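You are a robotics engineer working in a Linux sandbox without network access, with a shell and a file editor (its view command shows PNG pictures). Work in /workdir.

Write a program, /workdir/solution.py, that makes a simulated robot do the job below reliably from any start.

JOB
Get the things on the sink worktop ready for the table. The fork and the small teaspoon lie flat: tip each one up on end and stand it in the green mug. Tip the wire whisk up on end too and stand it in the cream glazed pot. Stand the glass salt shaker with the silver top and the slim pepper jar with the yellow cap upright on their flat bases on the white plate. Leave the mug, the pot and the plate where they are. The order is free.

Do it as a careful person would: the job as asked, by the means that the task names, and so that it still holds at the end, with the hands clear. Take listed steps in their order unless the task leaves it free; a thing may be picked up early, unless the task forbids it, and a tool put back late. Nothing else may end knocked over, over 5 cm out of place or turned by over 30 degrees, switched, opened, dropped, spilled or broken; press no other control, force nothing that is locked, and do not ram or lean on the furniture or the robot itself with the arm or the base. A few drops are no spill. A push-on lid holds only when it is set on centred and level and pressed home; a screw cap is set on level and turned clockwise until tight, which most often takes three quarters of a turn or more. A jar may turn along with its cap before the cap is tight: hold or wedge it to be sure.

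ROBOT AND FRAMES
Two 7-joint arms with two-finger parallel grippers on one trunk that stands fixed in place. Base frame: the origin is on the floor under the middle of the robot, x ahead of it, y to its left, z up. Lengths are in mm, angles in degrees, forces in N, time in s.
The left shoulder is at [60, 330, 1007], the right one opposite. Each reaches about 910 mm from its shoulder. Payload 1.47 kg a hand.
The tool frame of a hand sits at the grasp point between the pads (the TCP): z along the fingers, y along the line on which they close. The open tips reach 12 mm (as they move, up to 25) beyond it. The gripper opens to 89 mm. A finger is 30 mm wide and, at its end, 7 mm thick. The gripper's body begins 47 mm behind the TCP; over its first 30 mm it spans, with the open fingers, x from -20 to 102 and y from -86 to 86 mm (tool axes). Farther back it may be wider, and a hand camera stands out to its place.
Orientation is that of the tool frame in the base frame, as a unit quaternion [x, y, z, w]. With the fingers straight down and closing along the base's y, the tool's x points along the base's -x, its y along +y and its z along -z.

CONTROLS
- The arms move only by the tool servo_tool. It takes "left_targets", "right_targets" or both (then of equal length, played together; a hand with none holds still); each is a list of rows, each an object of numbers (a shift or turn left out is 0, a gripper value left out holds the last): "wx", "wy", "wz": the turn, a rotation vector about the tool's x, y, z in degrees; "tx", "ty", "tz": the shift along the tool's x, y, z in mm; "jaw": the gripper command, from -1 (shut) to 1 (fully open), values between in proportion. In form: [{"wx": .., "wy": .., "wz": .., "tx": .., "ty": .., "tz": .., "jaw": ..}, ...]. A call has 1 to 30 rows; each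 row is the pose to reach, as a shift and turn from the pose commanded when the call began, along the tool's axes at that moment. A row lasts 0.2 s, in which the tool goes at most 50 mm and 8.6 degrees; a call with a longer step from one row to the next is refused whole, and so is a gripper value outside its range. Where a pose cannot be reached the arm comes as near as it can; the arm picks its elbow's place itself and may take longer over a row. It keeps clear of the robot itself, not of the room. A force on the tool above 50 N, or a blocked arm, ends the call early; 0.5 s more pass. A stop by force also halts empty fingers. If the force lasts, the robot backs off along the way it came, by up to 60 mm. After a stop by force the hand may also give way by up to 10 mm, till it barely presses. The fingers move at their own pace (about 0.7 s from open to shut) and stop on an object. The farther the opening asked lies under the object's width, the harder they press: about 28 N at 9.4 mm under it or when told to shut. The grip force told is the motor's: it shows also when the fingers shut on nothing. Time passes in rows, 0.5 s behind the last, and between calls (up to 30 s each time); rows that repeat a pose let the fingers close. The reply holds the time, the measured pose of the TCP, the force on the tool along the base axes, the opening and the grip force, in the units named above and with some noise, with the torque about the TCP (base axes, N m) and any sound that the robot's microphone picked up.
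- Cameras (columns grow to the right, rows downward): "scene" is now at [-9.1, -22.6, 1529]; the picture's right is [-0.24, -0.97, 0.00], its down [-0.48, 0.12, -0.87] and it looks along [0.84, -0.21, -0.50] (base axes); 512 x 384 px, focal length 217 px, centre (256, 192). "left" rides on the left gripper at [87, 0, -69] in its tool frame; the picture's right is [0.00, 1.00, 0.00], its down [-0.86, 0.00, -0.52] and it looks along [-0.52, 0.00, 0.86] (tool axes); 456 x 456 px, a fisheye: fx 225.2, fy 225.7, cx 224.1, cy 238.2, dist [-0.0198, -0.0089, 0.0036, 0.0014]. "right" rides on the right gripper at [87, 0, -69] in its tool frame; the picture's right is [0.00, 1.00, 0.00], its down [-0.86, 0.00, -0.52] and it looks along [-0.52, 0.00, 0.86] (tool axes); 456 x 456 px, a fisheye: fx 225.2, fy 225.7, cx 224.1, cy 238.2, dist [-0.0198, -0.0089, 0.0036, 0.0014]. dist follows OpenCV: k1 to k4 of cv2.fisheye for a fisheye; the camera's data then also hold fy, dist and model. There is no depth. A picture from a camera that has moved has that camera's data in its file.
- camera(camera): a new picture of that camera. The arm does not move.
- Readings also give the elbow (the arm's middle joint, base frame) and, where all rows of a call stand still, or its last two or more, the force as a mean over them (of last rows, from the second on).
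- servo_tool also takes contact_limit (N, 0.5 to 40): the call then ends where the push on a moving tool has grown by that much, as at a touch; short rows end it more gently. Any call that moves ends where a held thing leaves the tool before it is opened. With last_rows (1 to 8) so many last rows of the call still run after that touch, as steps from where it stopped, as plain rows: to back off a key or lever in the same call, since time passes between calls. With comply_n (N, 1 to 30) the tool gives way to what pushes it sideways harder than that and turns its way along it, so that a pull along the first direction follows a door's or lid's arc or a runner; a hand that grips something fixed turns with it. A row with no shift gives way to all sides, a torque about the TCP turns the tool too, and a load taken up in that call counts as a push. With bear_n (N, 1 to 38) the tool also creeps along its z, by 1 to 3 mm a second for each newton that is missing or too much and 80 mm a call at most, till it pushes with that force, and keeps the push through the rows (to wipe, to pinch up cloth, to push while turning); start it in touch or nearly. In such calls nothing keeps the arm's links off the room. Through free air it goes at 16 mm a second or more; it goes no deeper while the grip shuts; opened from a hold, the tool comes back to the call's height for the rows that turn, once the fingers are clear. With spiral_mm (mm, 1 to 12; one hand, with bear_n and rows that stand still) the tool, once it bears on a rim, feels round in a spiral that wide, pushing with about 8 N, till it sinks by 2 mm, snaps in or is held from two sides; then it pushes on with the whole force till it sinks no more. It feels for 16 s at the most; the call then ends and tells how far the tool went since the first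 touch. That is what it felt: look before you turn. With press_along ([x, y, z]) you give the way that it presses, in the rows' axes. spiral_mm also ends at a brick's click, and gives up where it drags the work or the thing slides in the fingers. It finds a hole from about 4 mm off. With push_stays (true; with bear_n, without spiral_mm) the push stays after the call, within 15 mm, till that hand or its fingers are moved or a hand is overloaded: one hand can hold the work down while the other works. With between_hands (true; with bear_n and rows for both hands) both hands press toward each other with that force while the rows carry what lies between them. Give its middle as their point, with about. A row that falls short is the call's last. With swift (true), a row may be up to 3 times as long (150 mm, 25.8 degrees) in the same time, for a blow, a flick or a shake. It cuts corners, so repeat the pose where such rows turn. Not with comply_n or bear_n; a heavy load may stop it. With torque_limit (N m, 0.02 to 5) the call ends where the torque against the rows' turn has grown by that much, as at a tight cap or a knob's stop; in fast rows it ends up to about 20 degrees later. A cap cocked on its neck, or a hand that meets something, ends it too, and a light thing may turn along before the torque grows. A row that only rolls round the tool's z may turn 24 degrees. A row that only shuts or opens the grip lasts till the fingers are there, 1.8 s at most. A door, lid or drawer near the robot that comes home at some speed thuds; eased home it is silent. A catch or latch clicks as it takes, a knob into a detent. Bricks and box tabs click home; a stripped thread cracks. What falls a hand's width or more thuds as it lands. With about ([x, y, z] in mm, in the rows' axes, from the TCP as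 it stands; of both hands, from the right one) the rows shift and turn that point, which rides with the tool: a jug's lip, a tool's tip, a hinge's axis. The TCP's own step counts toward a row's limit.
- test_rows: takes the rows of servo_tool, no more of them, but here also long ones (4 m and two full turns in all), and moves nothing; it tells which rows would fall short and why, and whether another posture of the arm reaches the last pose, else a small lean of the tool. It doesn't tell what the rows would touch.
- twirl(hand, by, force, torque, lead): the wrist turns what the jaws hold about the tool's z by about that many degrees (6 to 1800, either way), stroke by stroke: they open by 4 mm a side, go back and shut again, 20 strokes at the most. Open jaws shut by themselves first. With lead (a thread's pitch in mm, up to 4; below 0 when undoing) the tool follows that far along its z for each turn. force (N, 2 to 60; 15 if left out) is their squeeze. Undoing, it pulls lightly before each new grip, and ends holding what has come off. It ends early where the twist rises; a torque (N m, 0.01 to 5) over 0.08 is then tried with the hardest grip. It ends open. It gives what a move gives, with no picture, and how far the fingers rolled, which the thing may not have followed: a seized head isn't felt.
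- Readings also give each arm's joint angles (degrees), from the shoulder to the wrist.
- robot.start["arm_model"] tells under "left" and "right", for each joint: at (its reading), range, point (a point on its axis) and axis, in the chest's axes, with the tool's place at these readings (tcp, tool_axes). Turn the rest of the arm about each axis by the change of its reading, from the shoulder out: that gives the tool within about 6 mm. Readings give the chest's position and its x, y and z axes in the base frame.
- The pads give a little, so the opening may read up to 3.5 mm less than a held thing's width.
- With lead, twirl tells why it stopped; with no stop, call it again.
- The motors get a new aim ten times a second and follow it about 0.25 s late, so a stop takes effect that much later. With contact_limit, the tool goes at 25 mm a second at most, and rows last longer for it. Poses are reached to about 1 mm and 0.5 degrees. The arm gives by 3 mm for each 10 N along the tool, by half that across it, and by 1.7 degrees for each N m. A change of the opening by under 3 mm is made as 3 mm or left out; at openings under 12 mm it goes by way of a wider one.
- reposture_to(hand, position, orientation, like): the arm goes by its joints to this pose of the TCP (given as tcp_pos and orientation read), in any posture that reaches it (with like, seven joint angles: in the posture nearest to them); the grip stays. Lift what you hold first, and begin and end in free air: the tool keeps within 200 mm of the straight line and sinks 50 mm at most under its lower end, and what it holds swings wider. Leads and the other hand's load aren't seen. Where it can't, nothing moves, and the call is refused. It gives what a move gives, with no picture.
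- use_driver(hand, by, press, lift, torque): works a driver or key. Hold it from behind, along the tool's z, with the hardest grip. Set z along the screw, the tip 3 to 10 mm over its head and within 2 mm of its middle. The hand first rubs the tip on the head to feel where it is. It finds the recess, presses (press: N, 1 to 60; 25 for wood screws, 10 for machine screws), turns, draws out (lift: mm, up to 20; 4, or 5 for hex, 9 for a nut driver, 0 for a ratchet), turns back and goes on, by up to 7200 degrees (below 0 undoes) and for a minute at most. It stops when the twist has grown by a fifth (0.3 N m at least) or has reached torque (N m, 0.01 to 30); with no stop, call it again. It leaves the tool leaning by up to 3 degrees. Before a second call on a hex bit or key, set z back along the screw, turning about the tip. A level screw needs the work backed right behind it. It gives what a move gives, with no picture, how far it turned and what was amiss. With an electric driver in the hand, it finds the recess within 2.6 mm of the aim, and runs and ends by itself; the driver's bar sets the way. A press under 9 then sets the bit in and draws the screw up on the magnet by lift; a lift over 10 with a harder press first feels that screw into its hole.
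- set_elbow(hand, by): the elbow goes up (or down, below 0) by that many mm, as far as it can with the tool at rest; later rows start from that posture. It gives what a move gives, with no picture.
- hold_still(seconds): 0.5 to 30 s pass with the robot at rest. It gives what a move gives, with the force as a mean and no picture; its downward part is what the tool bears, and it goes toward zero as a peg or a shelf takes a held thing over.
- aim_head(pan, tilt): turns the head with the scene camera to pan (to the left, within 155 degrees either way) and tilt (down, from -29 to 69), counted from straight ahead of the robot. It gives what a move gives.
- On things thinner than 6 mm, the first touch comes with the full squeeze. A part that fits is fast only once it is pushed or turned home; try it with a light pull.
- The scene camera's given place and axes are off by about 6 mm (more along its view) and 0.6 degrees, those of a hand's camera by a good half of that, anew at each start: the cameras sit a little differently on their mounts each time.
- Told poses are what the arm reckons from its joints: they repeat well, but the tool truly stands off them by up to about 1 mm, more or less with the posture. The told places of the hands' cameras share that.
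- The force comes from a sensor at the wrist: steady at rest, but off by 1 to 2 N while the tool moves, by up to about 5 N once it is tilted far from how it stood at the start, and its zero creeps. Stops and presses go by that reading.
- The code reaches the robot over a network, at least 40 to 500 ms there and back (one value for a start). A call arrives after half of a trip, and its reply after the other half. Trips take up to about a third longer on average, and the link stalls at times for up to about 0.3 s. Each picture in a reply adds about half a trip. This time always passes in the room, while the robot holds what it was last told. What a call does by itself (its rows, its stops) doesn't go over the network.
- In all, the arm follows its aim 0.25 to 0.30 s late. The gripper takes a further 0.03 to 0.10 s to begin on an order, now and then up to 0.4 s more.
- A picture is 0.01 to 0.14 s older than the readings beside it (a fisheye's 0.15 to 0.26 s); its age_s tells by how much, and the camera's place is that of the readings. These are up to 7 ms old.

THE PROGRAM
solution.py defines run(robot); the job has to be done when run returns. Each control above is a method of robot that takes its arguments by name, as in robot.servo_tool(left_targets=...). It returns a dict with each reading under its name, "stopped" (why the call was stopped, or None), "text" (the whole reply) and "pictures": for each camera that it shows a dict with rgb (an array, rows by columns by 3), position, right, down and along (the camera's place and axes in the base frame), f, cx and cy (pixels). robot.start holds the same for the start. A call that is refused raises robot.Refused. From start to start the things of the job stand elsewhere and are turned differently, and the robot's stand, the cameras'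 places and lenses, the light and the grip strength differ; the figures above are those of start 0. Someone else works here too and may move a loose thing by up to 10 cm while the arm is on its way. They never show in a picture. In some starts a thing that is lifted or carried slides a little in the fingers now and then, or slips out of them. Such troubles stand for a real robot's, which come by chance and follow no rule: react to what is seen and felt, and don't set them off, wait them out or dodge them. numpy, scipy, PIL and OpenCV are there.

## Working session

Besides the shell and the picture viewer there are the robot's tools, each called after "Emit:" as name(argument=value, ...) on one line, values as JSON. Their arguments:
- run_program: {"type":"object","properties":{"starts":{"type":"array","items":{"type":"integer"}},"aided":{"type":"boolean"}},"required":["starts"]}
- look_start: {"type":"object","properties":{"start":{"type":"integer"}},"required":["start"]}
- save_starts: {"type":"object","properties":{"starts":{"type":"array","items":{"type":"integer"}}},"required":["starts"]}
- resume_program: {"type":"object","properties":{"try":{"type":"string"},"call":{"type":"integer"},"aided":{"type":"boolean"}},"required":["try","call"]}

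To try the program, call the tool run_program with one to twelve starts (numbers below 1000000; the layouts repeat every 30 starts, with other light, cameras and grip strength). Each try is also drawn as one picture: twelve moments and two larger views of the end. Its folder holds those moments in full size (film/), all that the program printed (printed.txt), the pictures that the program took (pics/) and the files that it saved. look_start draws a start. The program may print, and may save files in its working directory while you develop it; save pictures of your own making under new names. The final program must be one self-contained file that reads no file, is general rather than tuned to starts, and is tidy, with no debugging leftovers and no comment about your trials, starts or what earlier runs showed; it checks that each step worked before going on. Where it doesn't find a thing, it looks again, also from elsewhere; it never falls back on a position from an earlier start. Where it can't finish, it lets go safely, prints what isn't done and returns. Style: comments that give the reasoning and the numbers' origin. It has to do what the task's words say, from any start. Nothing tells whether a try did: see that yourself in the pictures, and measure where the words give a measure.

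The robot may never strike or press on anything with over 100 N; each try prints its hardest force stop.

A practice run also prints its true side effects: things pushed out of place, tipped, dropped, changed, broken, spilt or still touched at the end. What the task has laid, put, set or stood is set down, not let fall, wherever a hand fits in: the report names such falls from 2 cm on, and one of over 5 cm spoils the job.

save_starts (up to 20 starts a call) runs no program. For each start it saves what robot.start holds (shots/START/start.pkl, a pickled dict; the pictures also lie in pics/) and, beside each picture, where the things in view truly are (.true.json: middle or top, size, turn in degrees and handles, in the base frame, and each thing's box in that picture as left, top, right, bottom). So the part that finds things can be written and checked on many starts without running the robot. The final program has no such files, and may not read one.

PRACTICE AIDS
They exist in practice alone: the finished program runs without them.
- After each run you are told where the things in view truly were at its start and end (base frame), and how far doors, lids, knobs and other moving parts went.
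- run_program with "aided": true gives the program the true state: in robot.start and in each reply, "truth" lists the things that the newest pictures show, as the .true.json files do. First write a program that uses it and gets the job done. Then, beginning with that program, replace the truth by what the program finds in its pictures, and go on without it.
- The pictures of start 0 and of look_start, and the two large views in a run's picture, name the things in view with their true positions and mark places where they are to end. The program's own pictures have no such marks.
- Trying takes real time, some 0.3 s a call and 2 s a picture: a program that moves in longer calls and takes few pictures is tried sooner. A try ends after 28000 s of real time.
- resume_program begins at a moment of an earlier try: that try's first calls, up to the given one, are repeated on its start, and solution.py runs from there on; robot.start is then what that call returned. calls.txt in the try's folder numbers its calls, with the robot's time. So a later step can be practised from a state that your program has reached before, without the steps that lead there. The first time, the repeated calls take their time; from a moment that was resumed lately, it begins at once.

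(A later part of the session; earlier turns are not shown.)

```bash
cd /workdir; cat src/00_head* src/10_arm* src/20_things*
```

```text
"""Stand fork and teaspoon in the mug, the whisk in the pot, and salt and pepper on the plate.

Everything is in the base frame, in mm and (unless named otherwise) radians.
"""
from functools import cached_property

import cv2
import numpy as np
from scipy.optimize import minimize
from scipy.spatial.transform import Rotation, Slerp
from scipy.special import expit

HANDS = ("left", "right")
EX, EY, EZ = np.eye(3)
TOP = 910.0       # height of the worktop, a standard kitchen height; each pick confirms it by touch
OPEN = 89.0       # the jaws' full opening


# --------------------------------------------------------------------------- small geometry

def unit(v):
    v = np.asarray(v, float)
    return v / np.maximum(np.linalg.norm(v, axis=-1, keepdims=True), 1e-9)


def turn(axis, angle):
    """Rotation matrices about one unit axis, for an array of angles."""
    k = np.cross(np.eye(3), axis)
    a = np.asarray(angle, float)[..., None, None]
    return np.eye(3) + np.sin(a) * k + (1 - np.cos(a)) * (k @ k)


def apply(rot, v):
    return (rot @ np.asarray(v, float)[..., None])[..., 0]


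def inverse(rot):
    return np.swapaxes(rot, -1, -2)


def pose(pos, rot):
    """4x4 poses from (arrays of) positions and rotation matrices."""
    pos, rot = np.asarray(pos, float), np.asarray(rot, float)
    out = np.zeros(np.broadcast_shapes(pos.shape[:-1], rot.shape[:-2]) + (4, 4))
    out[..., :3, :3], out[..., :3, 3], out[..., 3, 3] = rot, pos, 1
    return out


def shifted(frame, by):
    return pose(frame[..., :3, 3] + by, frame[..., :3, :3])


def carried(frame, points):
    """Points (n, 3) given in a frame (or in an array of frames), in base coordinates."""
    return points @ inverse(frame[..., :3, :3]) + frame[..., None, :3, 3]


def gap_between(a, b):
    """How far two poses lie apart: (mm, degrees)."""
    angle = Rotation.from_matrix(a[:3, :3].T @ b[:3, :3]).magnitude()
    return np.linalg.norm(a[:3, 3] - b[:3, 3]), np.degrees(angle)


def row_lengths(tools, step):
    """The steps between poses (..., n, 4, 4), in servo rows of `step` mm or 7 degrees (8.6 are allowed)."""
    shift = np.linalg.norm(np.diff(tools[..., :3, 3], axis=-2), axis=-1)
    cos = ((tools[..., 1:, :3, :3] * tools[..., :-1, :3, :3]).sum((-1, -2)) - 1) / 2
    return np.maximum(shift / step, np.degrees(np.arccos(np.clip(cos, -1, 1))) / 7)


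def as_rows(tools, step):
    """Evenly spaced poses, one for each servo row, along the way through `tools`; the first is left out."""
    tools = np.asarray(tools)
    at = np.r_[0, np.cumsum(row_lengths(tools, step) + 1e-6)]
    t = np.linspace(0, at[-1], int(at[-1]) + 2)[1:]
    rot = Slerp(at, Rotation.from_matrix(tools[:, :3, :3]))(t).as_matrix()
    return pose(np.stack([np.interp(t, at, tools[:, k, 3]) for k in range(3)], -1), rot)


def heading(angle):
    angle = np.asarray(angle, float)
    return np.stack([np.cos(angle), np.sin(angle), 0 * angle], -1)


def ramp(x):
    """Rises smoothly from 0 at x = 0 to 1 at x = 1."""
    x = np.clip(x, 0, 1)
    return x * x * (3 - 2 * x)


def grid(*axes):
    """All combinations of the given values, one flat array for each."""
    return [a.ravel() for a in np.meshgrid(*axes, indexing="ij")]


def hand_turn(yaw, tilt):
    """Fingers tilted from straight down toward the heading yaw; the camera trails at tilt 0."""
    return turn(EZ, yaw) @ turn(EY, np.pi - np.asarray(tilt, float))


# --------------------------------------------------------------------------- the arms

# Balls that enclose an arm standing straight up, measured in side views of the robot:
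# link, then x, y (outward) and z from the shoulder, then radius. The links zigzag well off their axes.
ARM_BALLS = np.array([
    (1, 0, -75, 55, 58), (1, 0, -75, 110, 60), (1, 0, -5, 110, 58),
    (2, 0, 0, 170, 52), (2, 15, -10, 230, 52), (2, 52, -25, 293, 52), (2, 52, 20, 293, 50),
    (3, 52, 68, 293, 50), (3, 15, 78, 340, 48), (3, -22, 70, 388, 54), (3, -25, 5, 388, 56),
    (3, -25, 0, 445, 54), (4, -25, 0, 500, 54), (4, -25, 25, 555, 52), (4, -25, 45, 600, 46),
    (4, -25, 42, 636, 48), (5, -25, -22, 636, 48), (5, -65, -15, 636, 50), (5, -101, 0, 640, 52),
    (5, -101, 0, 690, 52)], float)
# The gripper's body and camera in the tool frame: x, y, z, radius.
BODY_BALLS = np.array([(0, 0, -150, 52), (0, 12, -114, 50), (0, -12, -114, 50), (0, 22, -73, 27),
                       (0, -22, -73, 27), (88, 0, -82, 28), (58, 0, -105, 18)], float)
# Joint ranges used, in degrees. They stay inside the true ones, since the servo swings the elbow
# far round when a joint nears its end; joint 4 is straight at 23 degrees.
JOINT_RANGE = np.radians([(-150, 150), (-60, 100), (-160, 160), (35, 155), (-163, 163), (-82, 155), (-165, 165)])


def tip_reach(width):
    """How far the tips stand beyond the TCP: a parabola through 12 mm when open and 25 at the most."""
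    return 25.1 - (width - 20.0) ** 2 / 370.0


def hand_balls(width):
    """Balls round the gripper at an opening: fingers 30 mm wide, 7 mm thick at the tip, then flaring."""
    y, z = width / 2, tip_reach(width)
    finger = np.array([(-11, y + 3.5, z - 4, 4), (0, y + 3.5, z - 4, 4), (11, y + 3.5, z - 4, 4),
                       (-8, y + 6, z - 16, 8), (8, y + 6, z - 16, 8), (-8, y + 7, z - 30, 8),
                       (8, y + 7, z - 30, 8), (0, y + 14, z - 48, 18), (0, 45 + 0.19 * width, -62, 25)])
    return np.vstack([BODY_BALLS, finger, finger * [1, -1, 1, 1]])


class Arm:
    """Kinematics of one arm, from the model that the robot tells."""

    def __init__(self, start, hand):
        model = start["arm_model"][hand]
        chest = pose(start["chest position"], np.array(start["chest axes"]).T)
        self.side = 1 if hand == "left" else -1
        self.points = carried(chest, np.array(model["point"]))
        self.axes = unit(np.array(model["axis"]) @ chest[:3, :3].T)
        tool = chest @ pose(model["tcp"], Rotation.from_matrix(np.array(model["tool_axes"]).T).as_matrix())
        # Restate the model at all joints zero, where the axes lie along z and y in turn.
        links = self.links(-np.radians(model["at"]))
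        self.points = np.array([carried(f, p[None])[0] for f, p in zip(links, self.points)])
        self.axes = np.array([f[:3, :3] @ a for f, a in zip(links, self.axes)])
        self.tool = links[6] @ tool
        self.shoulder = self.points[0]
        self.home = np.radians(start[hand + "_joint angles"])

    def links(self, q):
        frames, frame = [], np.eye(4)
        for i in range(7):
            rot = turn(self.axes[i], q[..., i])
            frame = frame @ pose(self.points[i] - rot @ self.points[i], rot)
            frames.append(frame)
        return frames

    def forward(self, q):
        return self.links(q)[6] @ self.tool

    def balls(self, q):
        """Centres of ARM_BALLS, and the tool's pose."""
        links = self.links(q)
        local = self.shoulder + ARM_BALLS[:, 1:4] * [1, self.side, 1]
        parts = [carried(links[k], local[ARM_BALLS[:, 0] == k]) for k in range(1, 6)]
        return np.concatenate(parts, -2), links[6] @ self.tool

    def solve(self, tools, step=5.0):
        """All postures for tool poses (n, 4, 4), with joint 7 tried every `step` degrees.

        With joint 7 given, the wrist's centre is known, and the rest follows in closed form.
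        Returns the index of the pose for each posture, and the postures.
        """
        sign = np.sign(self.axes[:, 1] + self.axes[:, 2])
        upper, fore = self.points[3] - self.shoulder, self.points[4] - self.points[3]
        index, t7 = grid(np.arange(len(tools)), np.radians(np.arange(-160, 161, step)))
        r6 = tools[index, :3, :3] @ self.tool[:3, :3].T @ turn(EZ, -t7)
        wrist = tools[index, :3, 3] - r6 @ (self.tool[:3, 3] - self.points[4]) - self.shoulder
        cos = ((wrist ** 2).sum(-1) - upper @ upper - fore @ fore) / (2 * np.linalg.norm(upper) * np.linalg.norm(fore))
        t4 = np.arctan2(upper[0], upper[2]) - np.arctan2(fore[0], fore[2]) + np.arccos(np.clip(cos, -1, 1))
        v, w = turn(EY, -t4) @ upper + fore, apply(inverse(r6), wrist)
        keep = (t4 > JOINT_RANGE[3, 0]) & (np.abs(w[:, 1]) < np.abs(v[:, 0]))
        index, t7, r6, t4, v, w = (a[keep] for a in (index, t7, r6, t4, v, w))
        found = []
        roll = np.arcsin(-w[:, 1] / v[:, 0])
        for t5 in (roll, np.pi - roll):
            t6 = np.arctan2(v[:, 0] * np.cos(t5), v[:, 2]) - np.arctan2(w[:, 0], w[:, 2])
            r3 = r6 @ turn(EY, -t6) @ turn(EZ, -t5) @ turn(EY, -t4)
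            t1, t3 = np.arctan2(r3[:, 1, 2], r3[:, 0, 2]), np.arctan2(r3[:, 2, 1], -r3[:, 2, 0])
            t2 = np.arccos(np.clip(r3[:, 2, 2], -1, 1))
            found.append(np.stack([t1, t2, t3, t4, t5, t6, t7], -1))
            found.append(np.stack([t1 + np.pi, -t2, t3 + np.pi, t4, t5, t6, t7], -1))
        q = (np.concatenate(found) * sign + np.pi) % (2 * np.pi) - np.pi
        keep = joint_room(q) > 0
        return np.tile(index, 4)[keep], q[keep]

    def follow(self, q, tools):
        """The postures that the servo takes along tool poses (..., n, 4, 4): it moves the joints as little as it can.

        Also returns whether the way stays within the arm's reach and the joint ranges.
        """
        q = np.broadcast_to(q, tools.shape[:-3] + (7,))
        least_room = np.minimum(joint_room(q), 0) - np.radians(3)
        path = []
        for goal in np.moveaxis(tools, -3, 0):
            for _ in range(2):
                links = np.stack(self.links(q), -3)
                now = links[..., 6, :, :] @ self.tool
                twist = np.cross(now[..., :3, :3], goal[..., :3, :3], axis=-2).sum(-1) / 2
                error = np.concatenate([(goal - now)[..., :3, 3] / 300, twist], -1)
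                axes = apply(links[..., :3, :3], self.axes)
                lever = now[..., None, :3, 3] - apply(links[..., :3, :3], self.points) - links[..., :3, 3]
                jac = np.concatenate([np.cross(axes, lever) / 300, axes], -1)
                q = q + (jac @ np.linalg.solve(inverse(jac) @ jac + 1e-4 * np.eye(6), error[..., None]))[..., 0]
            path.append(q)
        path = np.stack(path, -2)
        short = np.linalg.norm((self.forward(path) - tools)[..., :3, 3], axis=-1).max(-1)
        return path, (short < 2) & (joint_room(path).min(-1) > least_room)


def joint_room(q):
    return np.minimum(q - JOINT_RANGE[:, 0], JOINT_RANGE[:, 1] - q).min(-1)


# --------------------------------------------------------------------------- the things

class Vessel:
    """Mug, pot or plate: round, with its outer and inner radius, its rim's and its floor's height."""

    def __init__(self, name, outer, inner, rim, floor):
        self.name, self.outer, self.inner, self.rim, self.floor = name, outer, inner, TOP + rim, TOP + floor


class Item:
    """A loose thing, described as it lies: x runs to the end that will be its foot, z is up.

    The profile's rows are x, half the width there, and the height of the centre line.
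    """

    def __init__(self, name, vessel, profile, grips, tilts, thick, middle=(), round_=False, stands=False):
        self.name, self.vessel, self.thick = name, vessel, thick
        self.grips, self.tilts, self.middle = grips, tilts, middle
        self.round, self.stands = round_, stands
        self.profile = np.array(profile, float)
        self.ends = self.profile[[0, -1], 0]
        # The line on which it stands runs from the foot to the point 80 mm up, where it meets a mug's rim.
        self.foot = self.centre_line(self.ends[1])
        self.up = unit(self.centre_line(self.ends[1] - 80) - self.foot)
        inset = np.maximum(self.half_width(self.ends), 6)
        x = np.linspace(self.ends[0] + inset[0], self.ends[1] - inset[1], int(np.ptp(self.ends) / 22) + 2)
        self.balls = np.c_[self.centre_line(x), np.maximum(self.half_width(x), 6)]

    def half_width(self, x):
        return np.interp(x, self.profile[:, 0], self.profile[:, 1])

    def centre_line(self, x):
        x = np.asarray(x, float)
        return np.stack([x, 0 * x, np.interp(x, self.profile[:, 0], self.profile[:, 2])], -1)

    def skin(self):
        """Points on its surface: both edges of a flat thing, rings round a round one."""
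        x = np.linspace(*self.ends, 40)
        angle = np.arange(0, 2 * np.pi, np.pi / 4 if self.round else np.pi)
        ring = np.stack([0 * angle, np.cos(angle), np.sin(angle)], -1)
        return (self.centre_line(x)[:, None] + self.half_width(x)[:, None, None] * ring).reshape(-1, 3)

    def rods(self, frame):
        """The thing as an obstacle: a rod for each third of its length."""
        cuts = np.linspace(*self.ends, 4)
        rods = []
        for a, b in zip(cuts[:-1], cuts[1:]):
            radius = self.half_width(np.linspace(a, b, 6)).max()
            inset = 0.4 * radius
            ends = carried(frame, self.centre_line([a + inset, b - inset]))
            rods.append(np.r_[ends.ravel(), radius])
        return rods


# All sizes were measured in close pictures from above and from the side.
MUG = Vessel("mug", outer=43, inner=39, rim=80, floor=5)
POT = Vessel("pot", outer=107, inner=84, rim=215, floor=10)
PLATE = Vessel("plate", outer=101, inner=58, rim=20, floor=6)
# Cutlery and whisk go in head first, held near the handle's end, so the hand stays above the rim.
SPOON = Item("teaspoon", MUG, [(-70, 3, 1.5), (-66, 4.5, 1.5), (-45, 4, 2), (-20, 3.2, 7), (10, 2.2, 13), (24, 2.2, 13),
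                               (28, 5, 12), (35, 11, 11), (48, 14, 10), (60, 11.5, 10), (67, 6, 10), (70, 0, 10)],
             grips=(-32, -38), tilts=(0, 8, -8), middle=(8, -8), thick=8)
FORK = Item("fork", MUG, [(-97, 3, 3), (-92, 5.5, 2), (-60, 5, 4), (-20, 3.3, 9), (5, 2.5, 13), (15, 3.5, 12),
                          (25, 8, 10), (33, 11.5, 7), (50, 12.3, 2), (65, 12, 2), (80, 11.6, 10), (97, 11, 22)],
            grips=(-30, -45, -60), tilts=(0, 12, 24, -12), middle=(-5, -35, -65), thick=10)
WHISK = Item("whisk", POT, [(-145, 4, 9.5), (-134, 4, 10), (-133, 10.3, 10), (-19, 10.3, 17.6), (-18, 4, 17.7),
                            (10, 8, 19.5), (40, 17, 21.5), (70, 24, 23.5), (95, 27, 25), (120, 24, 26.7),
                            (138, 13, 28), (145, 0, 28.4)],
             grips=(-108, -118, -98), tilts=(0, 12, 24, 36, -12, -24), middle=(-45, -80, -115), thick=21, round_=True)
SALT = Item("salt shaker", PLATE, [(-44, 5, 17), (-40, 11, 17), (-34, 15, 17.5), (-22, 15, 18), (-10, 17.5, 18.5),
                                   (20, 20, 20), (44, 21, 21)],
            grips=(-12,), tilts=(15, 30, 45, 60, 0), middle=(0,), thick=36, round_=True, stands=True)
PEPPER = Item("pepper jar", PLATE, [(-52, 19.5, 21.5), (-34, 19.5, 21.5), (-33, 17, 21.5), (-28, 17, 21.5),
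                                    (-22, 21.5, 21.5), (51, 21.5, 21.5)],
              grips=(-12,), tilts=(15, 30, 45, 60, 0), middle=(0,), thick=43, round_=True, stands=True)
ITEMS = (SPOON, FORK, WHISK, SALT, PEPPER)
VESSELS = (MUG, POT, PLATE)
BY_SIZE = (POT, MUG, PLATE, PEPPER, WHISK, SALT, FORK, SPOON)


def lying(xy, yaw, z=TOP):
    """The frame of a thing that lies flat with its foot toward yaw."""
    xy = np.asarray(xy, float)
    return pose(np.concatenate([xy, z + 0 * xy[..., :1]], -1), turn(EZ, yaw))


def erect(item, yaw):
    """Rotations that stand a thing on its foot; what was its upper side then looks away from yaw."""
    return turn(EZ, np.asarray(yaw) + np.pi) @ turn(EY, np.arctan2(-item.up[0], item.up[2]))


def standing(item, xy, yaw=0.0, z=TOP):
    """The frame of a shaker that stands on its base at xy."""
    xy, rot = np.asarray(xy, float), erect(item, yaw)
    return pose(np.concatenate([xy, z + 0 * xy[..., :1]], -1) - apply(rot, item.foot), rot)


def is_upright(item, frame):
    return (frame[:3, :3] @ item.up)[2] > 0.5


def foot_of(item, frame):
    return carried(frame, item.foot[None])[..., 0, :]
```

```bash
cd /workdir; cat src/30_room* src/40_rig*
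```

```text
# --------------------------------------------------------------------------- the room

DEPTH = 616.0     # the worktop from its front edge to its back edge
FREE_LENGTH = 620.0   # from the worktop's end to the sink's rim
FENCE_GAP = 30.0  # the fence's posts stand 35 mm behind the worktop; 5 mm allow for error


class Room:
    """What the arm has to keep clear of.

    The worktop's frame has its origin at the free front corner, x toward the fence, y toward the sink.
    """

    def __init__(self, worktop, drums=(), rods=()):
        self.worktop = worktop
        tap = carried(worktop, np.array([[480.0, 910.0, 0.0]]))[0]
        # Upright drums (x, y, radius, top): the tap with its spout, the robot's neck and head, and
        # the room beside each shoulder, where a laden table may stand.
        fixed = [(tap[0], tap[1], 150, 1300), (-40, 0, 120, 1650), (-50, 850, 380, 1100), (-50, -850, 380, 1100)]
        self.drums = np.array(fixed + list(drums), np.float32)
        # Rods with round ends: both ends and the radius.
        self.rods = np.array(list(rods), np.float32).reshape(-1, 7)

    def on_top(self, points):
        """How far points lie inside the free part of the worktop, seen from above."""
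        local = (points - self.worktop[:3, 3]) @ self.worktop[:3, :3]
        x, y = local[..., 0], local[..., 1]
        return np.minimum(np.minimum(x, DEPTH - x), np.minimum(y, FREE_LENGTH - y))

    def gaps(self, centres, radii, top=True):
        """The gap of each ball to the room."""
        p = centres.astype(np.float32)
        x, y, z = p[..., 0], p[..., 1], p[..., 2]
        gap = DEPTH + FENCE_GAP - (p - self.worktop[:3, 3]) @ self.worktop[:3, 0]
        if top:
            gap = np.minimum(gap, z - TOP)
        for cx, cy, radius, height in self.drums:
            out, over = np.hypot(x - cx, y - cy) - radius, z - height
            inside = np.minimum(np.maximum(out, over), 0)
            gap = np.minimum(gap, np.hypot(np.maximum(out, 0), np.maximum(over, 0)) + inside)
        for rod in self.rods:
            gap = np.minimum(gap, rod_distance(p, rod[:3], rod[3:6]) - rod[6])
        return gap - radii

    def clearance(self, centres, radii, top=True):
        """The smallest gap of each set of balls (..., n, 3)."""
        return self.gaps(centres, radii, top).min(-1)


def rod_distance(points, a, b):
    d, along = points - a, b - a
    t = np.clip(d @ along / (along @ along + 1e-6), 0, 1)
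    d = d - t[..., None] * along
    return np.sqrt(np.einsum("...i,...i", d, d))


def ring(middle, radius, thickness):
    """A level ring as twelve rods."""
    corners = middle + heading(np.arange(13) * np.pi / 6) * radius
    return [np.r_[a, b, thickness] for a, b in zip(corners[:-1], corners[1:])]


def arm_rods(arm, q):
    """A resting arm as a few rods, for the other one to keep clear of."""
    centres, tool = arm.balls(q)
    hand = carried(tool, np.array([(0, 0, -150), (0, 0, -40), (88, 0, -82), (0, 60, -20), (0, -60, -20)], float))
    pairs = [(centres[0], centres[1], 62), (centres[2], centres[5], 58), (centres[5], centres[7], 52),
             (centres[7], centres[9], 56), (centres[10], centres[16], 58), (centres[15], centres[18], 54),
             (centres[18], hand[0], 54), (hand[0], hand[1], 60), (hand[0], hand[2], 32), (hand[3], hand[4], 42)]
    return [np.r_[a, b, r] for a, b, r in pairs]


# --------------------------------------------------------------------------- free moves

class Body:
    """An arm with its jaws at some opening, in a room."""

    def __init__(self, arm, room, width):
        self.arm, self.room = arm, room
        self.hand = hand_balls(width)

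    def _arm_gaps(self, centres, tool):
        # The camera can fold back onto the arm's own links up to the forearm.
        camera = carried(tool, BODY_BALLS[5:6, :3])
        own = np.linalg.norm(centres[..., :15, :] - camera, axis=-1) - ARM_BALLS[:15, 4] - BODY_BALLS[5, 3]
        return np.concatenate([self.room.gaps(centres, ARM_BALLS[:, 4]), own.min(-1, keepdims=True)], -1)

    def arm_clearance(self, q):
        return self._arm_gaps(*self.arm.balls(q)).min(-1)

    def hand_clearance(self, tools, touching=False):
        """With `touching`, the fingers may reach the worktop; the gripper's body never may."""
        centres = carried(tools, self.hand[:, :3])
        gap = self.room.clearance(centres, self.hand[:, 3], top=not touching)
        big = self.hand[:, 3] > 15
        return np.minimum(gap, (centres[..., big, 2] - self.hand[big, 3] - TOP).min(-1))

    def gaps(self, q):
        """The gap of each part of arm and hand."""
        centres, tool = self.arm.balls(q)
        hand = self.room.gaps(carried(tool, self.hand[:, :3]), self.hand[:, 3])
        return np.concatenate([self._arm_gaps(centres, tool), hand], -1)

    def can_follow(self, q, *tools, least=8.0):
        """The posture after the servo's straight moves through the tool poses; None if the arm cannot make them."""
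        path, fine = self.arm.follow(q, as_rows([self.arm.forward(q), *tools], 25))
        gap = self.arm_clearance(np.vstack([q, path]))
        return path[-1] if fine and gap.min() > min(least, gap[0] - 1) else None


def find_route(body, start, goal):
    """Postures to pass through, joined by straight lines in joint space; None if no way is found.

    Two via points are moved about by the cross-entropy method until the way is short and clear.
    """
    wanted, least = 35.0, 15.0     # gaps; the lesser is the error of the balls plus that of the things' places
    ends = body.gaps(np.array([start, goal]))
    weight = np.array([1, 1, 0.8, 0.8, 0.4, 0.4, 0.3])

    def judge(ways, steps):
        t = (np.arange(steps) + 0.5)[:, None] / steps
        q = (ways[:, :-1, None] + t * np.diff(ways, axis=1)[:, :, None]).reshape(len(ways), -1, 7)
        gap = body.gaps(q)
        # The gap of a part that is tight at one end of the way need only grow as the arm leaves that end.
        eased = np.minimum(ends[0] + 25 * np.linalg.norm(q - start, axis=-1, keepdims=True),
                           ends[1] + 25 * np.linalg.norm(q - goal, axis=-1, keepdims=True)) - 3
        fault = np.maximum(np.minimum(least, eased) - gap, 0).max((1, 2))
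        cost = np.linalg.norm(np.diff(ways, axis=1) * weight, axis=-1).sum(1)
        cost += 0.05 * np.maximum(np.minimum(wanted, eased) - gap, 0).max((1, 2))
        return cost + 0.3 * fault + 2 * (fault > 0), fault

    def is_clear(way):
        steps = int(np.abs(np.diff(way, axis=0)).max() / 0.015) + 2
        return judge(way[None], steps)[1][0] <= 0

    straight = np.array([start, goal])
    if is_clear(straight):
        return straight
    rng = np.random.default_rng(0)
    for spread, steps in ((0.2, 8), (0.45, 12), (0.8, 16)):
        mean = start + np.array([[1 / 3], [2 / 3]]) * (goal - start)
        sigma, best = np.full((2, 7), spread), mean
        for _ in range(14):
            # Half of the scatter moves both via points together, which lifts a whole stretch.
            via = mean + sigma * (rng.normal(size=(90, 2, 7)) + rng.normal(size=(90, 1, 7))) / np.sqrt(2)
            via[0] = best
            via = np.clip(via, *JOINT_RANGE.T)
            ways = np.concatenate([np.broadcast_to(start, (90, 1, 7)), via, np.broadcast_to(goal, (90, 1, 7))], 1)
            order = np.argsort(judge(ways, steps)[0])[:14]
            best, mean = via[order[0]], via[order].mean(0)
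            sigma = 0.4 * sigma + 0.6 * via[order].std(0) + 0.005
        for way in ways[order[:5]]:
            if is_clear(way):
                return way
    return None


# --------------------------------------------------------------------------- driving the robot

# With joint 6 bent backward, reposture_to may take another posture than it is asked for.
# It is therefore aimed only at postures with joint 6 above this; the servo does the rest.
WRIST_BENT = np.radians(10)


class Setback(Exception):
    """A step did not go as planned; the job looks again and tries anew."""


class Rig:
    """The robot's controls, with poses as 4x4 matrices and the last readings at hand."""

    def __init__(self, robot):
        self.robot = robot
        self.now = dict(robot.start)
        self.arms = {hand: Arm(robot.start, hand) for hand in HANDS}
        self.mounts = {hand: find_mount(robot.start["pictures"][hand], self.tool(hand)) for hand in HANDS}

    def _note(self, reply):
        self.now.update(reply)
        return reply["stopped"]

    def joints(self, hand):
        return np.radians(self.now[hand + "_joint angles"])

    def tool(self, hand):
        return pose(self.now[hand + "_tcp_pos"], Rotation.from_quat(self.now[hand + "_orientation"]).as_matrix())

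    def width(self, hand):
        return self.now[hand + "_grip_width"]

    def force(self, hand):
        return np.array(self.now[hand + "_contact_force"])

    def rest(self, seconds=0.5):
        self._note(self.robot.hold_still(seconds=seconds))

    def jaws(self, hand, width):
        """Sets the opening; 0 shuts with the full grip. Repeated rows let the fingers settle."""
        row = {"jaw": float(np.clip(2 * width / OPEN - 1, -1, 1))}
        return self._note(self.robot.servo_tool(**{hand + "_targets": [row] * 3}))

    def glide(self, hand, tools, step=20.0, touch=None):
        """Moves the tool through poses at `step` mm a row; with `touch` (N) it ends at a contact.

        Returns why it stopped early, or None.
        """
        limit = {} if touch is None else {"contact_limit": touch}
        poses = as_rows([self.tool(hand), *tools], step)
        # 24 rows turn by less than half a turn, so a row's rotation vector is never in doubt.
        for part in np.array_split(poses, (len(poses) + 23) // 24):
            moves = np.linalg.inv(self.tool(hand)) @ part
            rows = np.c_[moves[:, :3, 3], Rotation.from_matrix(moves[:, :3, :3]).as_rotvec(degrees=True)]
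            rows = [dict(zip(("tx", "ty", "tz", "wx", "wy", "wz"), row)) for row in rows.tolist()]
            stopped = self._note(self.robot.servo_tool(**{hand + "_targets": rows}, **limit))
            if stopped:
                return stopped
            off, turned = gap_between(self.tool(hand), part[-1])
            if off > 8 or turned > 4:
                return "the arm fell short"
        return None

    def line(self, hand, goal, step=20.0, touch=None):
        return self.glide(hand, [goal], step, touch)

    def swing(self, hand, goal, splits=2):
        """Moves straight in joint space; a move that the robot refuses is tried in halves."""
        tool = self.arms[hand].forward(goal)
        try:
            stopped = self._note(self.robot.reposture_to(
                hand=hand, position=tool[:3, 3].tolist(), like=np.degrees(goal).tolist(),
                orientation=Rotation.from_matrix(tool[:3, :3]).as_quat().tolist()))
        except self.robot.Refused as refusal:
            if splits == 0:
                raise Setback(f"the {hand} arm refused a move: {refusal}")
            self.swing(hand, (self.joints(hand) + goal) / 2, splits - 1)
            return self.swing(hand, goal, splits - 1)
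        if stopped:
            raise Setback(stopped)
        # With the upper arm upright, joints 1 and 3 may trade some 20 degrees without moving the elbow.
        if np.abs(self.joints(hand) - goal).max() > np.radians(25):
            raise Setback(f"the {hand} arm took another posture than was asked")

    def travel(self, hand, body, way):
        """Follows a route in legs so short that the robot has no cause to seek a way of its own."""
        t = np.linspace(0, 1, 9)[:, None]
        for a, b in zip(way[:-1], way[1:]):
            for legs in range(1, 6):
                stops = a + np.linspace(0, 1, legs + 1)[:, None] * (b - a)
                tools = body.arm.forward(stops[:-1, None] + t * (b - a) / legs)
                tcp = tools[..., :3, 3]
                astray = np.linalg.norm(tcp - (tcp[:, :1] + t * (tcp[:, -1:] - tcp[:, :1])), axis=-1).max()
                sunk = (np.minimum(tcp[:, 0, 2], tcp[:, -1, 2]) - tcp[..., 2].min(1)).max()
                if astray < 100 and sunk < 25:     # half of what reposture_to allows itself
                    break
            for stop, leg in zip(stops[1:], tools):
                if stop[5] > WRIST_BENT or body.can_follow(self.joints(hand), *leg[1:]) is None:
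                    self.swing(hand, stop)
                elif stopped := self.glide(hand, leg[1:], step=40):
                    raise Setback(stopped)

    def view(self, camera, picture=None):
        """The given picture or a new one, for which the arm first rests: a hand's is a quarter of a second old."""
        if picture is None:
            self.rest()
            picture = self.robot.camera(camera=camera)["pictures"][camera]
        view = View(picture, carried(self.tool(camera), self.mounts[camera][None])[0] if camera in HANDS else None)
        for hand in HANDS:
            if hand == camera:
                view.hide_gripper(self.tool(hand), self.width(hand))
            else:
                centres, tool = self.arms[hand].balls(self.joints(hand))
                balls = hand_balls(self.width(hand))
                view.hide_balls(np.vstack([centres, carried(tool, balls[:, :3])]), np.r_[ARM_BALLS[:, 4], balls[:, 3]] + 5)
        return view
```

```bash
cd /workdir; cat src/50_plan*
```

```text
# --------------------------------------------------------------------------- what is known of the scene

class Scene:
    """Where things are believed to be."""

    def __init__(self, worktop, arms):
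        self.worktop, self.arms = worktop, arms
        self.vessels = {}     # vessel -> xy of its middle
        self.items = {}       # item -> frame
        self.placed = set()   # items that are in or on their vessel
        self.sightings = dict.fromkeys(BY_SIZE, 0)     # views that agree on a thing's place; with 0 it is a guess
        self.whim, self.chance = 0.0, np.random.default_rng(0)     # how much chance adds to the costs of grips
        self.parked = {hand: parking_posture(arm, worktop) for hand, arm in arms.items()}

    def frame_of(self, thing):
        return lying(self.vessels[thing], 0.0) if thing in self.vessels else self.items.get(thing)

    def note(self, thing, frame, sightings):
        self.sightings[thing] = sightings
        if thing in VESSELS:
            self.vessels[thing] = frame[:2, 3]
        else:
            self.items[thing] = frame

    def spot(self, x, y):
        """Points on the worktop, from its own coordinates."""
        return carried(self.worktop, np.c_[x, y, 0 * np.asarray(x)])

    def ground(self, xy):
        """The height on which a thing rests: the worktop, or the plate with its rising rim."""
        out = np.linalg.norm(xy - self.vessels.get(PLATE, np.inf), axis=-1)
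        return np.interp(out, [PLATE.inner, PLATE.outer], [PLATE.floor, PLATE.rim], right=TOP)

    def drums(self, without=()):
        """The vessels as upright drums: x, y, radius, top."""
        drums = [(*xy, vessel.outer, vessel.rim) for vessel, xy in self.vessels.items() if vessel not in without]
        if MUG in self.vessels and MUG not in without:      # its handle reaches 75 mm from the middle
            drums.append((*self.vessels[MUG], 75, MUG.rim - 8))
        return drums

    def room(self, hand, without=(), bare=None, other=None):
        """The obstacles for one arm, with the other one parked or in the posture `other`.

        Things `without` are left out, and the hand may dip into the mouth of the vessel `bare`.
        """
        drums, rods = self.drums([*without, bare]), []
        if POT not in self.vessels:    # until it is found, the tallest thing may stand anywhere
            drums.append((*self.spot(305, 310)[0, :2], 440, POT.rim))
        if bare is not None:
            xy, half = self.vessels[bare], (bare.outer - bare.inner) / 2
            rods += ring(np.r_[xy, bare.rim - half], bare.inner + half, half)
            drums.append((*xy, 75 if bare is MUG else bare.outer, bare.rim - 2 * half - 5))
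        for item, frame in self.items.items():
            if item is WHISK and item in self.placed:     # it rolls along the rim, so its handle may be anywhere on it
                rods += ring(np.r_[self.vessels[POT], POT.rim + 40], 100, 35)
            elif item not in without:
                rods += item.rods(frame)
        idle = other_hand(hand)
        return Room(self.worktop, drums, rods + arm_rods(self.arms[idle], self.parked[idle] if other is None else other))

    def body(self, hand, width, **which):
        return Body(self.arms[hand], self.room(hand, **which), width)

    def terrain(self, without):
        """All that stands on the worktop but one item, as upright drums."""
        drums = [np.array(self.drums()) + [0, 0, 0, RIM_CLEAR - CLEAR]]
        for item, frame in self.items.items():
            if item is not without:
                centres, radii = carried(frame, item.balls[:, :3]), item.balls[:, 3]
                drums.append(np.c_[centres[:, :2], radii + 3, centres[:, 2] + radii])
        return np.vstack(drums).astype(np.float32)


def other_hand(hand):
    return HANDS[hand == "left"]


def parking_posture(arm, worktop):
    """The hand high in front of its own shoulder, as far out as the fence allows, with the worktop in its view."""
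    x, y, z, tilt = grid([200, 280, 360], [210, 270, 330], [1350, 1450], np.radians([25, 35, 45]))
    middle = carried(worktop, np.array([[DEPTH / 2, FREE_LENGTH / 2, 0]]))[0]
    yaw = np.arctan2(middle[1] - arm.side * y, middle[0] - x)
    index, q = arm.solve(pose(np.c_[x, arm.side * y, z], hand_turn(yaw, tilt)))
    gap = Body(arm, Room(worktop), OPEN).gaps(q).min(-1)
    cost = (0.06 * np.maximum(40 - gap, 0) + (0.001 * x - 0.006 * y - 0.002 * z)[index]
            + 0.3 * np.linalg.norm(q - arm.home, axis=1) + 3 * np.maximum(np.radians(14) - joint_room(q), 0))
    return q[np.argmin(cost)]


# --------------------------------------------------------------------------- choosing grips and places

HOVER = 75.0      # the hand waits this far over a grip: the tips are then above the tallest shaker
BACK_OFF = 55.0   # the open fingers draw back this far, which frees the thickest thing
CLEAR = 12.0      # a load passes this far over things: three times the error of their measured places
RIM_CLEAR = 22.0  # and this far over a rim, so that it may slide by 10 mm without dragging the vessel along
LOW = 8.0         # its height over the bare worktop, from which a shaker that slips out stays on its feet
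LEAN = np.radians(20)   # enough that a utensil comes to rest against the rim on the side that was chosen


def opening_for(item):
    """13 mm of room on each side of the thing, less than the gap between cutlery laid side by side."""
    return item.thick + 26.0


def release_for(item):
    """On the plate the other shaker is near, so the jaws open by only 7 mm a side."""
    return item.thick + 14.0 if item.stands else opening_for(item)


def grips_for(item, upright, anywhere=False):
    """Tool poses in the thing's frame, and what speaks against each.

    With `anywhere`, they are grips that serve only to move it on the worktop.
    """
    reach = tip_reach(item.thick)
    if upright:
        tilt, x = grid(np.radians([0, 20, 35, 50, -20, -35, -50, -65]), item.grips)
        rot = inverse(erect(item, 0.0)) @ hand_turn(0.0, tilt)
        # The pads' middle lies some 14 mm behind the tips.
        return pose(item.centre_line(x) - rot[:, :, 2] * (reach - 14), rot), 0.5 * np.abs(tilt) + 0.2 * (tilt < 0)
    places, tilts = (item.middle, range(-48, 49, 12)) if anywhere else (item.grips, item.tilts)
    tilt, flip, rank = grid(np.radians(tilts), [0, 1], np.arange(len(places)))
    rot = hand_turn(0.0, tilt) @ turn(EZ, np.pi * flip)
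    # A thin handle is pinched with the tips' lower corner on the worktop, a thick one about its axis.
    tip = item.centre_line(np.array(places, float)[rank]) + rot[:, :, 2] * 12 * item.round
    tip[:, 2] = np.maximum(tip[:, 2] * item.round, 15 * np.abs(np.sin(tilt)) + 3 * item.round)
    # Tilted pads hold less of a handle; with the camera over the handle's end the hand can come lower.
    cost = 0.4 * (tilt / np.abs(tilt).max()) ** 2 + 0.4 * flip * (not anywhere) + 0.2 * rank
    return pose(tip - rot[:, :, 2] * reach, rot), cost


def leaning_places(item, scene):
    """Frames in which a utensil has its foot on the vessel's floor and its handle just short of the rim."""
    vessel = item.vessel
    others = [other for other in scene.placed if other.vessel is vessel and other is not item]
    # A utensil that is there already crosses the middle, so the next one may go down beside it.
    yaw, side, aside = grid(np.radians(np.arange(0, 360, 15)), np.radians(np.arange(0, 360, 30)), [0, 14, -14] if others else [0])
    toward = yaw + np.pi + side      # side 0 leans toward the hand
    rot = turn(EZ, toward) @ turn(EY, LEAN) @ turn(EZ, -toward) @ erect(item, yaw)
    skin = (item.skin() - item.foot) @ inverse(rot)
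    rise = vessel.floor - skin[..., 2].min(1)
    inside = skin[..., 2] + rise[:, None] < vessel.rim + 2
    # Slide it toward the rim, leaving a fifth of the radius: a handle that wedges there pushes the vessel away.
    along = (skin * heading(toward)[:, None]).sum(-1)
    across = (skin * heading(toward + np.pi / 2)[:, None]).sum(-1) + aside[:, None]
    slack = np.sqrt(np.maximum((0.8 * vessel.inner) ** 2 - across ** 2, 0)) - along
    slide = np.where(inside, slack, np.inf).min(1)
    foot = heading(toward) * slide[:, None] + heading(toward + np.pi / 2) * aside[:, None] + rise[:, None] * EZ
    frames = pose(np.r_[scene.vessels[vessel], 0] + foot - apply(rot, item.foot), rot)
    # Flat cutlery rests best on its face; leaning on its edge it rolls over first.
    cost = (0.0 if item.round else 0.4) * np.abs(np.sin(side))
    cost += 0.3 * np.maximum(np.where(inside, np.hypot(along + slide[:, None], across), 0).max(1) - 0.8 * vessel.inner, 0)
    for other in others:
        cost += 0.12 * np.maximum(10 - way_down_gap(item, frames, other, scene.items[other]), 0)
    best = np.argsort(cost)[:300]
    return frames[best], cost[best]


def way_down_gap(item, frames, other, other_frame):
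    """How near a thing comes to another while it is lowered into its place."""
    own, theirs = np.float32(carried(frames, item.skin())), np.float32(carried(other_frame, other.skin()))
    d = own[:, :, None] - theirs
    d[..., 2] = np.maximum(d[..., 2], 0)     # on the way it passes through all higher places
    return np.linalg.norm(d, axis=-1).min((1, 2))


def plate_places(item, scene):
    """Frames in which a shaker stands on the plate's flat middle, with room for the other one."""
    # 30 mm from the middle the base stays 7 mm inside the flat, and two opposite shakers are 17 mm apart.
    where, yaw = grid(np.radians(np.arange(0, 360, 45)), np.radians(np.arange(0, 360, 20)))
    xy = scene.vessels[PLATE] + 30 * heading(where)[:, :2]
    gap = np.full(len(xy), np.inf)
    for other, frame in scene.items.items():
        if other is not item:
            balls = np.linalg.norm(xy[:, None] - carried(frame, other.balls[:, :3])[:, :2], axis=-1) - other.balls[:, 3]
            gap = np.minimum(gap, balls.min(1) - item.half_width(item.ends[1]))
    cost = 0.1 * np.maximum(20 - gap, 0)
    if not any(other.stands for other in scene.placed - {item}):
        # The first one goes to the far side, out of the way of the hand that brings the second.
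        cost += 1 - heading(where)[:, :2] @ unit(scene.vessels[PLATE])
    return standing(item, xy, yaw, PLATE.floor)[gap > 7], cost[gap > 7]


def places_for(item, scene):
    return plate_places(item, scene) if item.stands else leaning_places(item, scene)


def within_reach(arm, tools):
    """Joint 7's axis passes the wrist 247 mm behind the TCP and 76 mm from its centre, which reaches 646 mm."""
    return np.linalg.norm(tools[:, :3, 3] - 247 * tools[:, :3, 2] - arm.shoulder, axis=1) < 722


def good_postures(body, tools, keep=3, step=7.5, bent=WRIST_BENT):
    """The best few postures for each tool pose: index of the pose, posture, and what speaks against it."""
    near = np.flatnonzero(within_reach(body.arm, tools))
    index, q = body.arm.solve(tools[near], step)
    # Unfolded postures with the elbow up are the easiest to get into and out of.
    plain = (np.abs(q[:, 0]) < np.radians(110)) & (np.abs(q[:, 2]) < np.radians(120)) & (q[:, 5] > bent)
    index, q = near[index[plain]], q[plain]
    gap = body.arm_clearance(q) if len(q) else np.zeros(0)
    cost = (0.04 * np.maximum(35 - gap, 0) + 3 * np.maximum(np.radians(14) - joint_room(q), 0)
            + 0.12 * (q[:, 0] ** 2 + q[:, 2] ** 2) + 0.04 * q[:, 4] ** 2)
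    order = np.lexsort((cost, index))
    order = order[gap[order] > 12]
    rank = np.arange(len(order)) - np.searchsorted(index[order], index[order])
    # Neighbours in cost are nearly the same posture, so every third is taken.
    order = order[(rank % 3 == 0) & (rank < 3 * keep)]
    return index[order], q[order], cost[order]


class Visit:
    """The hand comes down from `above`, where q is a good posture, to `tool`, and leaves for `away`."""

    def __init__(self, body, frame, tool, above, away, q, cost):
        self.body, self.frame, self.tool, self.above, self.away = body, frame, tool, above, away
        self.q, self.cost = q, cost

    @cached_property
    def posture(self):
        """The posture at `tool`, or None if the arm cannot go there and away."""
        q = self.body.can_follow(self.q, self.tool)
        return None if q is None or self.body.can_follow(q, self.away) is None else q


def visits(body, frames, grips, cost, rise, away, most, bent):
    """For each grip, the best visits to any of the frames; `away` gives the pose to leave for."""
    f, g = grid(np.arange(len(frames)), np.arange(len(grips)))
    tools = frames[f] @ grips[g]
    cost = np.broadcast_to(cost, (len(frames), len(grips))).ravel()
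    live = np.flatnonzero(within_reach(body.arm, tools))
    gap = body.hand_clearance(tools[live], touching=True)
    live, gap = live[gap > 2], gap[gap > 2]
    for others in (away(tools[live]), shifted(tools[live], 0.3 * rise * EZ), shifted(tools[live], rise * EZ)):
        gap = np.minimum(gap, body.hand_clearance(others, touching=True))
    live, gap = live[gap > 2], gap[gap > 2]
    solvable = np.unique(body.arm.solve(tools[live], 10.0)[0])
    live, gap = live[solvable], gap[solvable]
    index, q, total = good_postures(body, shifted(tools[live], rise * EZ), bent=bent)
    total = total + cost[live[index]] + 0.05 * np.maximum(12 - gap[index], 0)
    found = [[] for _ in grips]
    for k in np.argsort(total):
        n = live[index[k]]
        if len(found[g[n]]) < most:
            found[g[n]].append(Visit(body, frames[f[n]], tools[n], shifted(tools[n], rise * EZ), away(tools[n]),
                                     q[k], total[k]))
    return found


def picks(scene, hand, item, frames, grips, cost, most=40):
    on_plate = scene.ground(frames[:, :2, 3]).max() > TOP
    body = scene.body(hand, opening_for(item), without=[item], bare=PLATE if on_plate else None)
    return visits(body, frames, grips, cost, HOVER, lambda t: shifted(t, 30 * EZ), most, WRIST_BENT)


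def settings(scene, hand, item, frames, grips, cost, vessel):
    """Visits that set the thing down in the given frames: in its vessel, or (None) on the worktop."""
    body = scene.body(hand, release_for(item), without=[item], bare=vessel if vessel in (MUG, POT) else None)
    rise = RIM_CLEAR + vessel.rim - vessel.floor if vessel else CLEAR
    return visits(body, frames, grips, cost[:, None], rise, lambda t: shifted(t, -BACK_OFF * t[..., :3, 2]), 80, -np.pi)


def pairings(takes, puts, start):
    """(cost, grip's index, take, put) for the likeliest pairs with the same grip."""
    pairs = []
    for g, (some_takes, some_puts) in enumerate(zip(takes, puts)):
        if some_takes and some_puts:
            qa, qb = np.array([v.q for v in some_takes]), np.array([v.q for v in some_puts])
            first = [v.cost for v in some_takes] + 0.05 * np.linalg.norm(qa - start, axis=1)
            cost = first[:, None] + [v.cost for v in some_puts] + 0.25 * np.linalg.norm(qa[:, None] - qb, axis=-1)
            # The best put for each take and the other way round, so that one bad visit does not spoil all.
            chosen = {(a, b) for a, b in enumerate(cost.argmin(1))} | {(a, b) for b, a in enumerate(cost.argmin(0))}
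            pairs += [(cost[a, b], g, some_takes[a], some_puts[b]) for a, b in sorted(chosen)]
    return pairs


# --------------------------------------------------------------------------- carrying

CARRY_STEP = 25.0     # mm a row, that is 125 mm a second: too slow to topple a shaker that slips


def lifted(terrain, item, grip, frames, least, extra=0.0):
    """The frames (..., n, 4, 4) of a carry, at heights at which load and hand pass over all the terrain's drums.

    They go `extra` higher than they have to, and no lower than `least`.
    """
    hand = hand_balls(item.thick)
    p = np.float32(carried(frames, np.vstack([item.balls[:, :3], carried(grip, hand[:, :3])])))
    radii = np.float32(np.r_[item.balls[:, 3], hand[:, 3]])
    need = np.float32(TOP + LOW) + radii - p[..., 2]
    for x, y, radius, top in terrain:
        under = (radii + CLEAR) ** 2 - np.maximum(np.hypot(p[..., 0] - x, p[..., 1] - y) - radius, 0) ** 2
        need = np.where(under > 0, np.maximum(need, top + np.sqrt(np.abs(under)) - p[..., 2]), need)
    height = np.maximum(frames[..., 2, 3] + need.max(-1) + extra, least)
    # Start each climb early enough, at a slope of two, and one step before the obstacle.
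    run = np.cumsum(np.insert(CARRY_STEP * row_lengths(frames @ grip, CARRY_STEP), 0, 0, -1), -1)
    apart = np.maximum(np.abs(run[..., None] - run[..., None, :]) - run[..., -1:, None] / run.shape[-1], 0)
    return shifted(frames, ((height[..., None, :] - 2 * apart).max(-1) - frames[..., 2, 3])[..., None] * EZ)


def fall_risk(scene, terrain, item, frames):
    """Roughly the chance that a thing which slips out in these frames ends beyond recovery."""
    middle = carried(frames, item.balls[:, :3].mean(0)[None])[..., 0, :]
    drop = np.maximum(middle[..., 2] - TOP - (45 if item.stands else 10), 0)
    scatter = 12 + (0.6 if item.stands else 0.25) * drop
    reach = np.min([np.linalg.norm((middle - arm.shoulder)[..., :2], axis=-1) for arm in scene.arms.values()], 0)
    crowd = (np.linalg.norm(middle[..., None, :2] - terrain[:, :2], axis=-1) - terrain[:, 2]).min(-1)
    # Over the edge all is lost; beyond 820 mm or close to other things it is hard to take again.
    return (expit(-Room(scene.worktop).on_top(middle) / scatter) + 0.6 * expit((reach - 820) / scatter)
            + 0.15 * expit((30 - crowd) / scatter) + (0.003 if item.stands else 0.0003) * drop)


def carry_ways(item, start, goal, count=160, steps=36):
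    """Random ways from one frame to another at their own heights: a curve, a turn about the vertical, a tipping."""
    rng = np.random.default_rng(0)
    s = np.linspace(0, 1, steps)
    whole = Rotation.from_matrix(goal[:3, :3] @ start[:3, :3].T).as_quat()
    yaw = (2 * np.arctan2(whole[2], whole[3]) + np.pi) % (2 * np.pi) - np.pi
    tip = Rotation.from_matrix(turn(EZ, -yaw) @ goal[:3, :3] @ start[:3, :3].T).as_rotvec()
    # A far turn may have to go the other way round, to stay within the range of the wrist.
    yaw = yaw - 2 * np.pi * np.sign(yaw) * (abs(yaw) > 1.6) * (np.arange(count)[:, None] % 2)

    def timing():
        begin = rng.uniform(0, 0.55, (count, 1))
        return ramp((s - begin) / rng.uniform(0.4, 1 - begin))

    rot = turn(EZ, yaw * timing()) @ turn(unit(tip), np.linalg.norm(tip) * timing()) @ start[:3, :3]
    middle = item.balls[:, :3].mean(0)
    a, b = carried(start, middle[None])[0], carried(goal, middle[None])[0]
    bends = rng.normal(size=(2, count, 1, 3)) * rng.uniform(0, 170, (count, 1, 1)) * [1, 1, 0]
    t = s[:, None]
    curve = a + t * (b - a) + 3 * t * (1 - t) * ((1 - t) * bends[0] + t * bends[1])
    return pose(curve - rot @ middle, rot), (np.arange(count) % 4 == 3)[:, None] * rng.uniform(0, 120, (count, 1)) * np.sin(np.pi * s)


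def plan_carry(scene, item, grip, frame, q, put):
    """(cost, tool poses) from the posture q, with the thing in `frame`, to a pose over `put`; None if there is no way.

    A thing can slip at any moment. So it is kept low, and over open worktop where it can be taken again.
    """
    body, terrain = put.body, scene.terrain(item)
    frames, extra = carry_ways(item, frame, put.frame)
    least = np.zeros(frames.shape[1])
    least[[0, -1]] = frame[2, 3], put.frame[2, 3] + (put.above - put.tool)[2, 3]
    frames = lifted(terrain, item, grip, frames, least, extra)
    tools = np.concatenate([np.broadcast_to(frame @ grip, (len(frames), 1, 4, 4)), frames @ grip], 1)
    cost = (row_lengths(tools, CARRY_STEP) * (0.02 + 0.3 * fall_risk(scene, terrain, item, frames))).sum(1)
    cost += 100 * ~within_reach(body.arm, tools.reshape(-1, 4, 4)).reshape(len(tools), -1).all(1)
    # The safest ways, and some others in case that the arm can follow none of those.
    order = np.argsort(cost)
    order = np.r_[order[:20], order[20::7]]
    tools, cost = tools[order], cost[order]
    down = tools[:, -1:] + np.linspace(0, 1, 9)[1:, None, None] * (put.tool - tools[:, -1:])
    path, fine = body.arm.follow(q, np.concatenate([tools, down], 1))
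    gap = body.arm_clearance(path[:, ::2]).min(1)
    cost += 0.04 * np.maximum(30 - gap, 0) + 4 * np.maximum(np.radians(8) - joint_room(path).min(1), 0)
    for k in [k for k in np.argsort(cost) if fine[k] and gap[k] > 8][:3]:
        if body.can_follow(q, *tools[k, 1:], put.tool, put.away) is not None:
            return cost[k], tools[k, 1:]
    return None


# --------------------------------------------------------------------------- whole plans

class Plan:
    def __init__(self, hand, grip, take, put, vessel):
        self.hand, self.grip, self.take, self.put, self.vessel = hand, grip, take, put, vessel


def spins_of(item, frame):
    """The frames that look the same as this one: a standing shaker can be taken from any side."""
    if not is_upright(item, frame):
        return frame[None]
    foot = foot_of(item, frame)
    return standing(item, np.tile(foot[:2], (24, 1)), np.radians(np.arange(0, 360, 15)), foot[2])


def plan_between(scene, item, grips, grip_cost, frames, frame_cost, vessel):
    """How to take a thing where it is and set it down in one of the frames; None if neither arm can."""
    pairs, starts = [], spins_of(item, scene.items[item])
    for hand in HANDS:
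        whim = scene.whim * scene.chance.random((len(starts), len(grips)))
        takes = picks(scene, hand, item, starts, grips, grip_cost + whim)
        takes = [[v for v in some[:12] if v.posture is not None] for some in takes]
        usable = [g for g, some in enumerate(takes) if some]
        if usable:
            puts = settings(scene, hand, item, frames, grips[usable], frame_cost, vessel)
            found = pairings([takes[g] for g in usable], puts, scene.parked[hand])
            pairs += [(cost, usable[g], take, put, hand) for cost, g, take, put in found]
    tried, plans = [], []
    for cost, g, take, put, hand in sorted(pairs, key=lambda pair: pair[0])[:600]:
        # Working out a carry takes a while, so pairs much like one already tried are passed over.
        key = np.r_[take.q, put.q, 9 * (hand == "left")]
        if any(np.abs(key - old).max() < 0.3 for old in tried) or put.posture is None:
            continue
        tried.append(key)
        carry = plan_carry(scene, item, grips[g], take.frame, take.posture, put)
        if carry is not None:
            plans.append((cost + carry[0], Plan(hand, grips[g], take, put, vessel)))
        if len(plans) == 4 or len(tried) == 14:
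            break
    return min(plans, key=lambda plan: plan[0])[1] if plans else None


def plan_transfer(scene, item):
    """How to put a thing in its place in one go."""
    grips = grips_for(item, is_upright(item, scene.items[item]))
    return plan_between(scene, item, *grips, *places_for(item, scene), item.vessel)


def plan_relay(scene, item):
    """How to lay a thing on a free spot of the worktop from which it can be put in its place."""
    frame = scene.items[item]
    upright = is_upright(item, frame)
    x, y, yaw = grid(np.arange(110, DEPTH - 80, 55), np.arange(90, FREE_LENGTH - 80, 55), np.radians(np.arange(0, 360, 30)))
    xy = scene.spot(x, y)[:, :2]
    spots = standing(item, xy, yaw) if upright else lying(xy, yaw)
    room, balls = scene.room("left", without=[item]), carried(spots, item.balls[:, :3])
    free = (room.on_top(balls).min(1) > 40) & (room.clearance(balls, item.balls[:, 3], top=False) > 25)
    spots = spots[free]
    grips, grip_cost = grips_for(item, upright)
    places, place_cost = places_for(item, scene)
    onward = []
    for hand in HANDS:
        puts = settings(scene, hand, item, places, grips, place_cost, item.vessel)
        usable = [g for g, some in enumerate(puts) if any(v.posture is not None for v in some[:10])]
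        usable = sorted(usable, key=lambda g: grip_cost[g] + puts[g][0].cost)[:4]
        if usable:
            cost = np.array([grip_cost[g] + puts[g][0].cost for g in usable])
            for g, some in zip(usable, picks(scene, hand, item, spots, grips[usable], cost, 400)):
                ends = np.array([v.q for v in puts[g][:30]])
                onward += [(v.cost + 0.4 * np.linalg.norm(v.q - ends, axis=1).min(), v.frame) for v in some]
    if not onward:
        return None
    onward.sort(key=lambda entry: entry[0])
    first = np.sort(np.unique(np.array([frame for _, frame in onward]), axis=0, return_index=True)[1])[:150]
    spot_cost, spots = (np.array([onward[k][column] for k in first]) for column in (0, 1))
    return plan_between(scene, item, *grips_for(item, upright, anywhere=True), spots, spot_cost, None)
```

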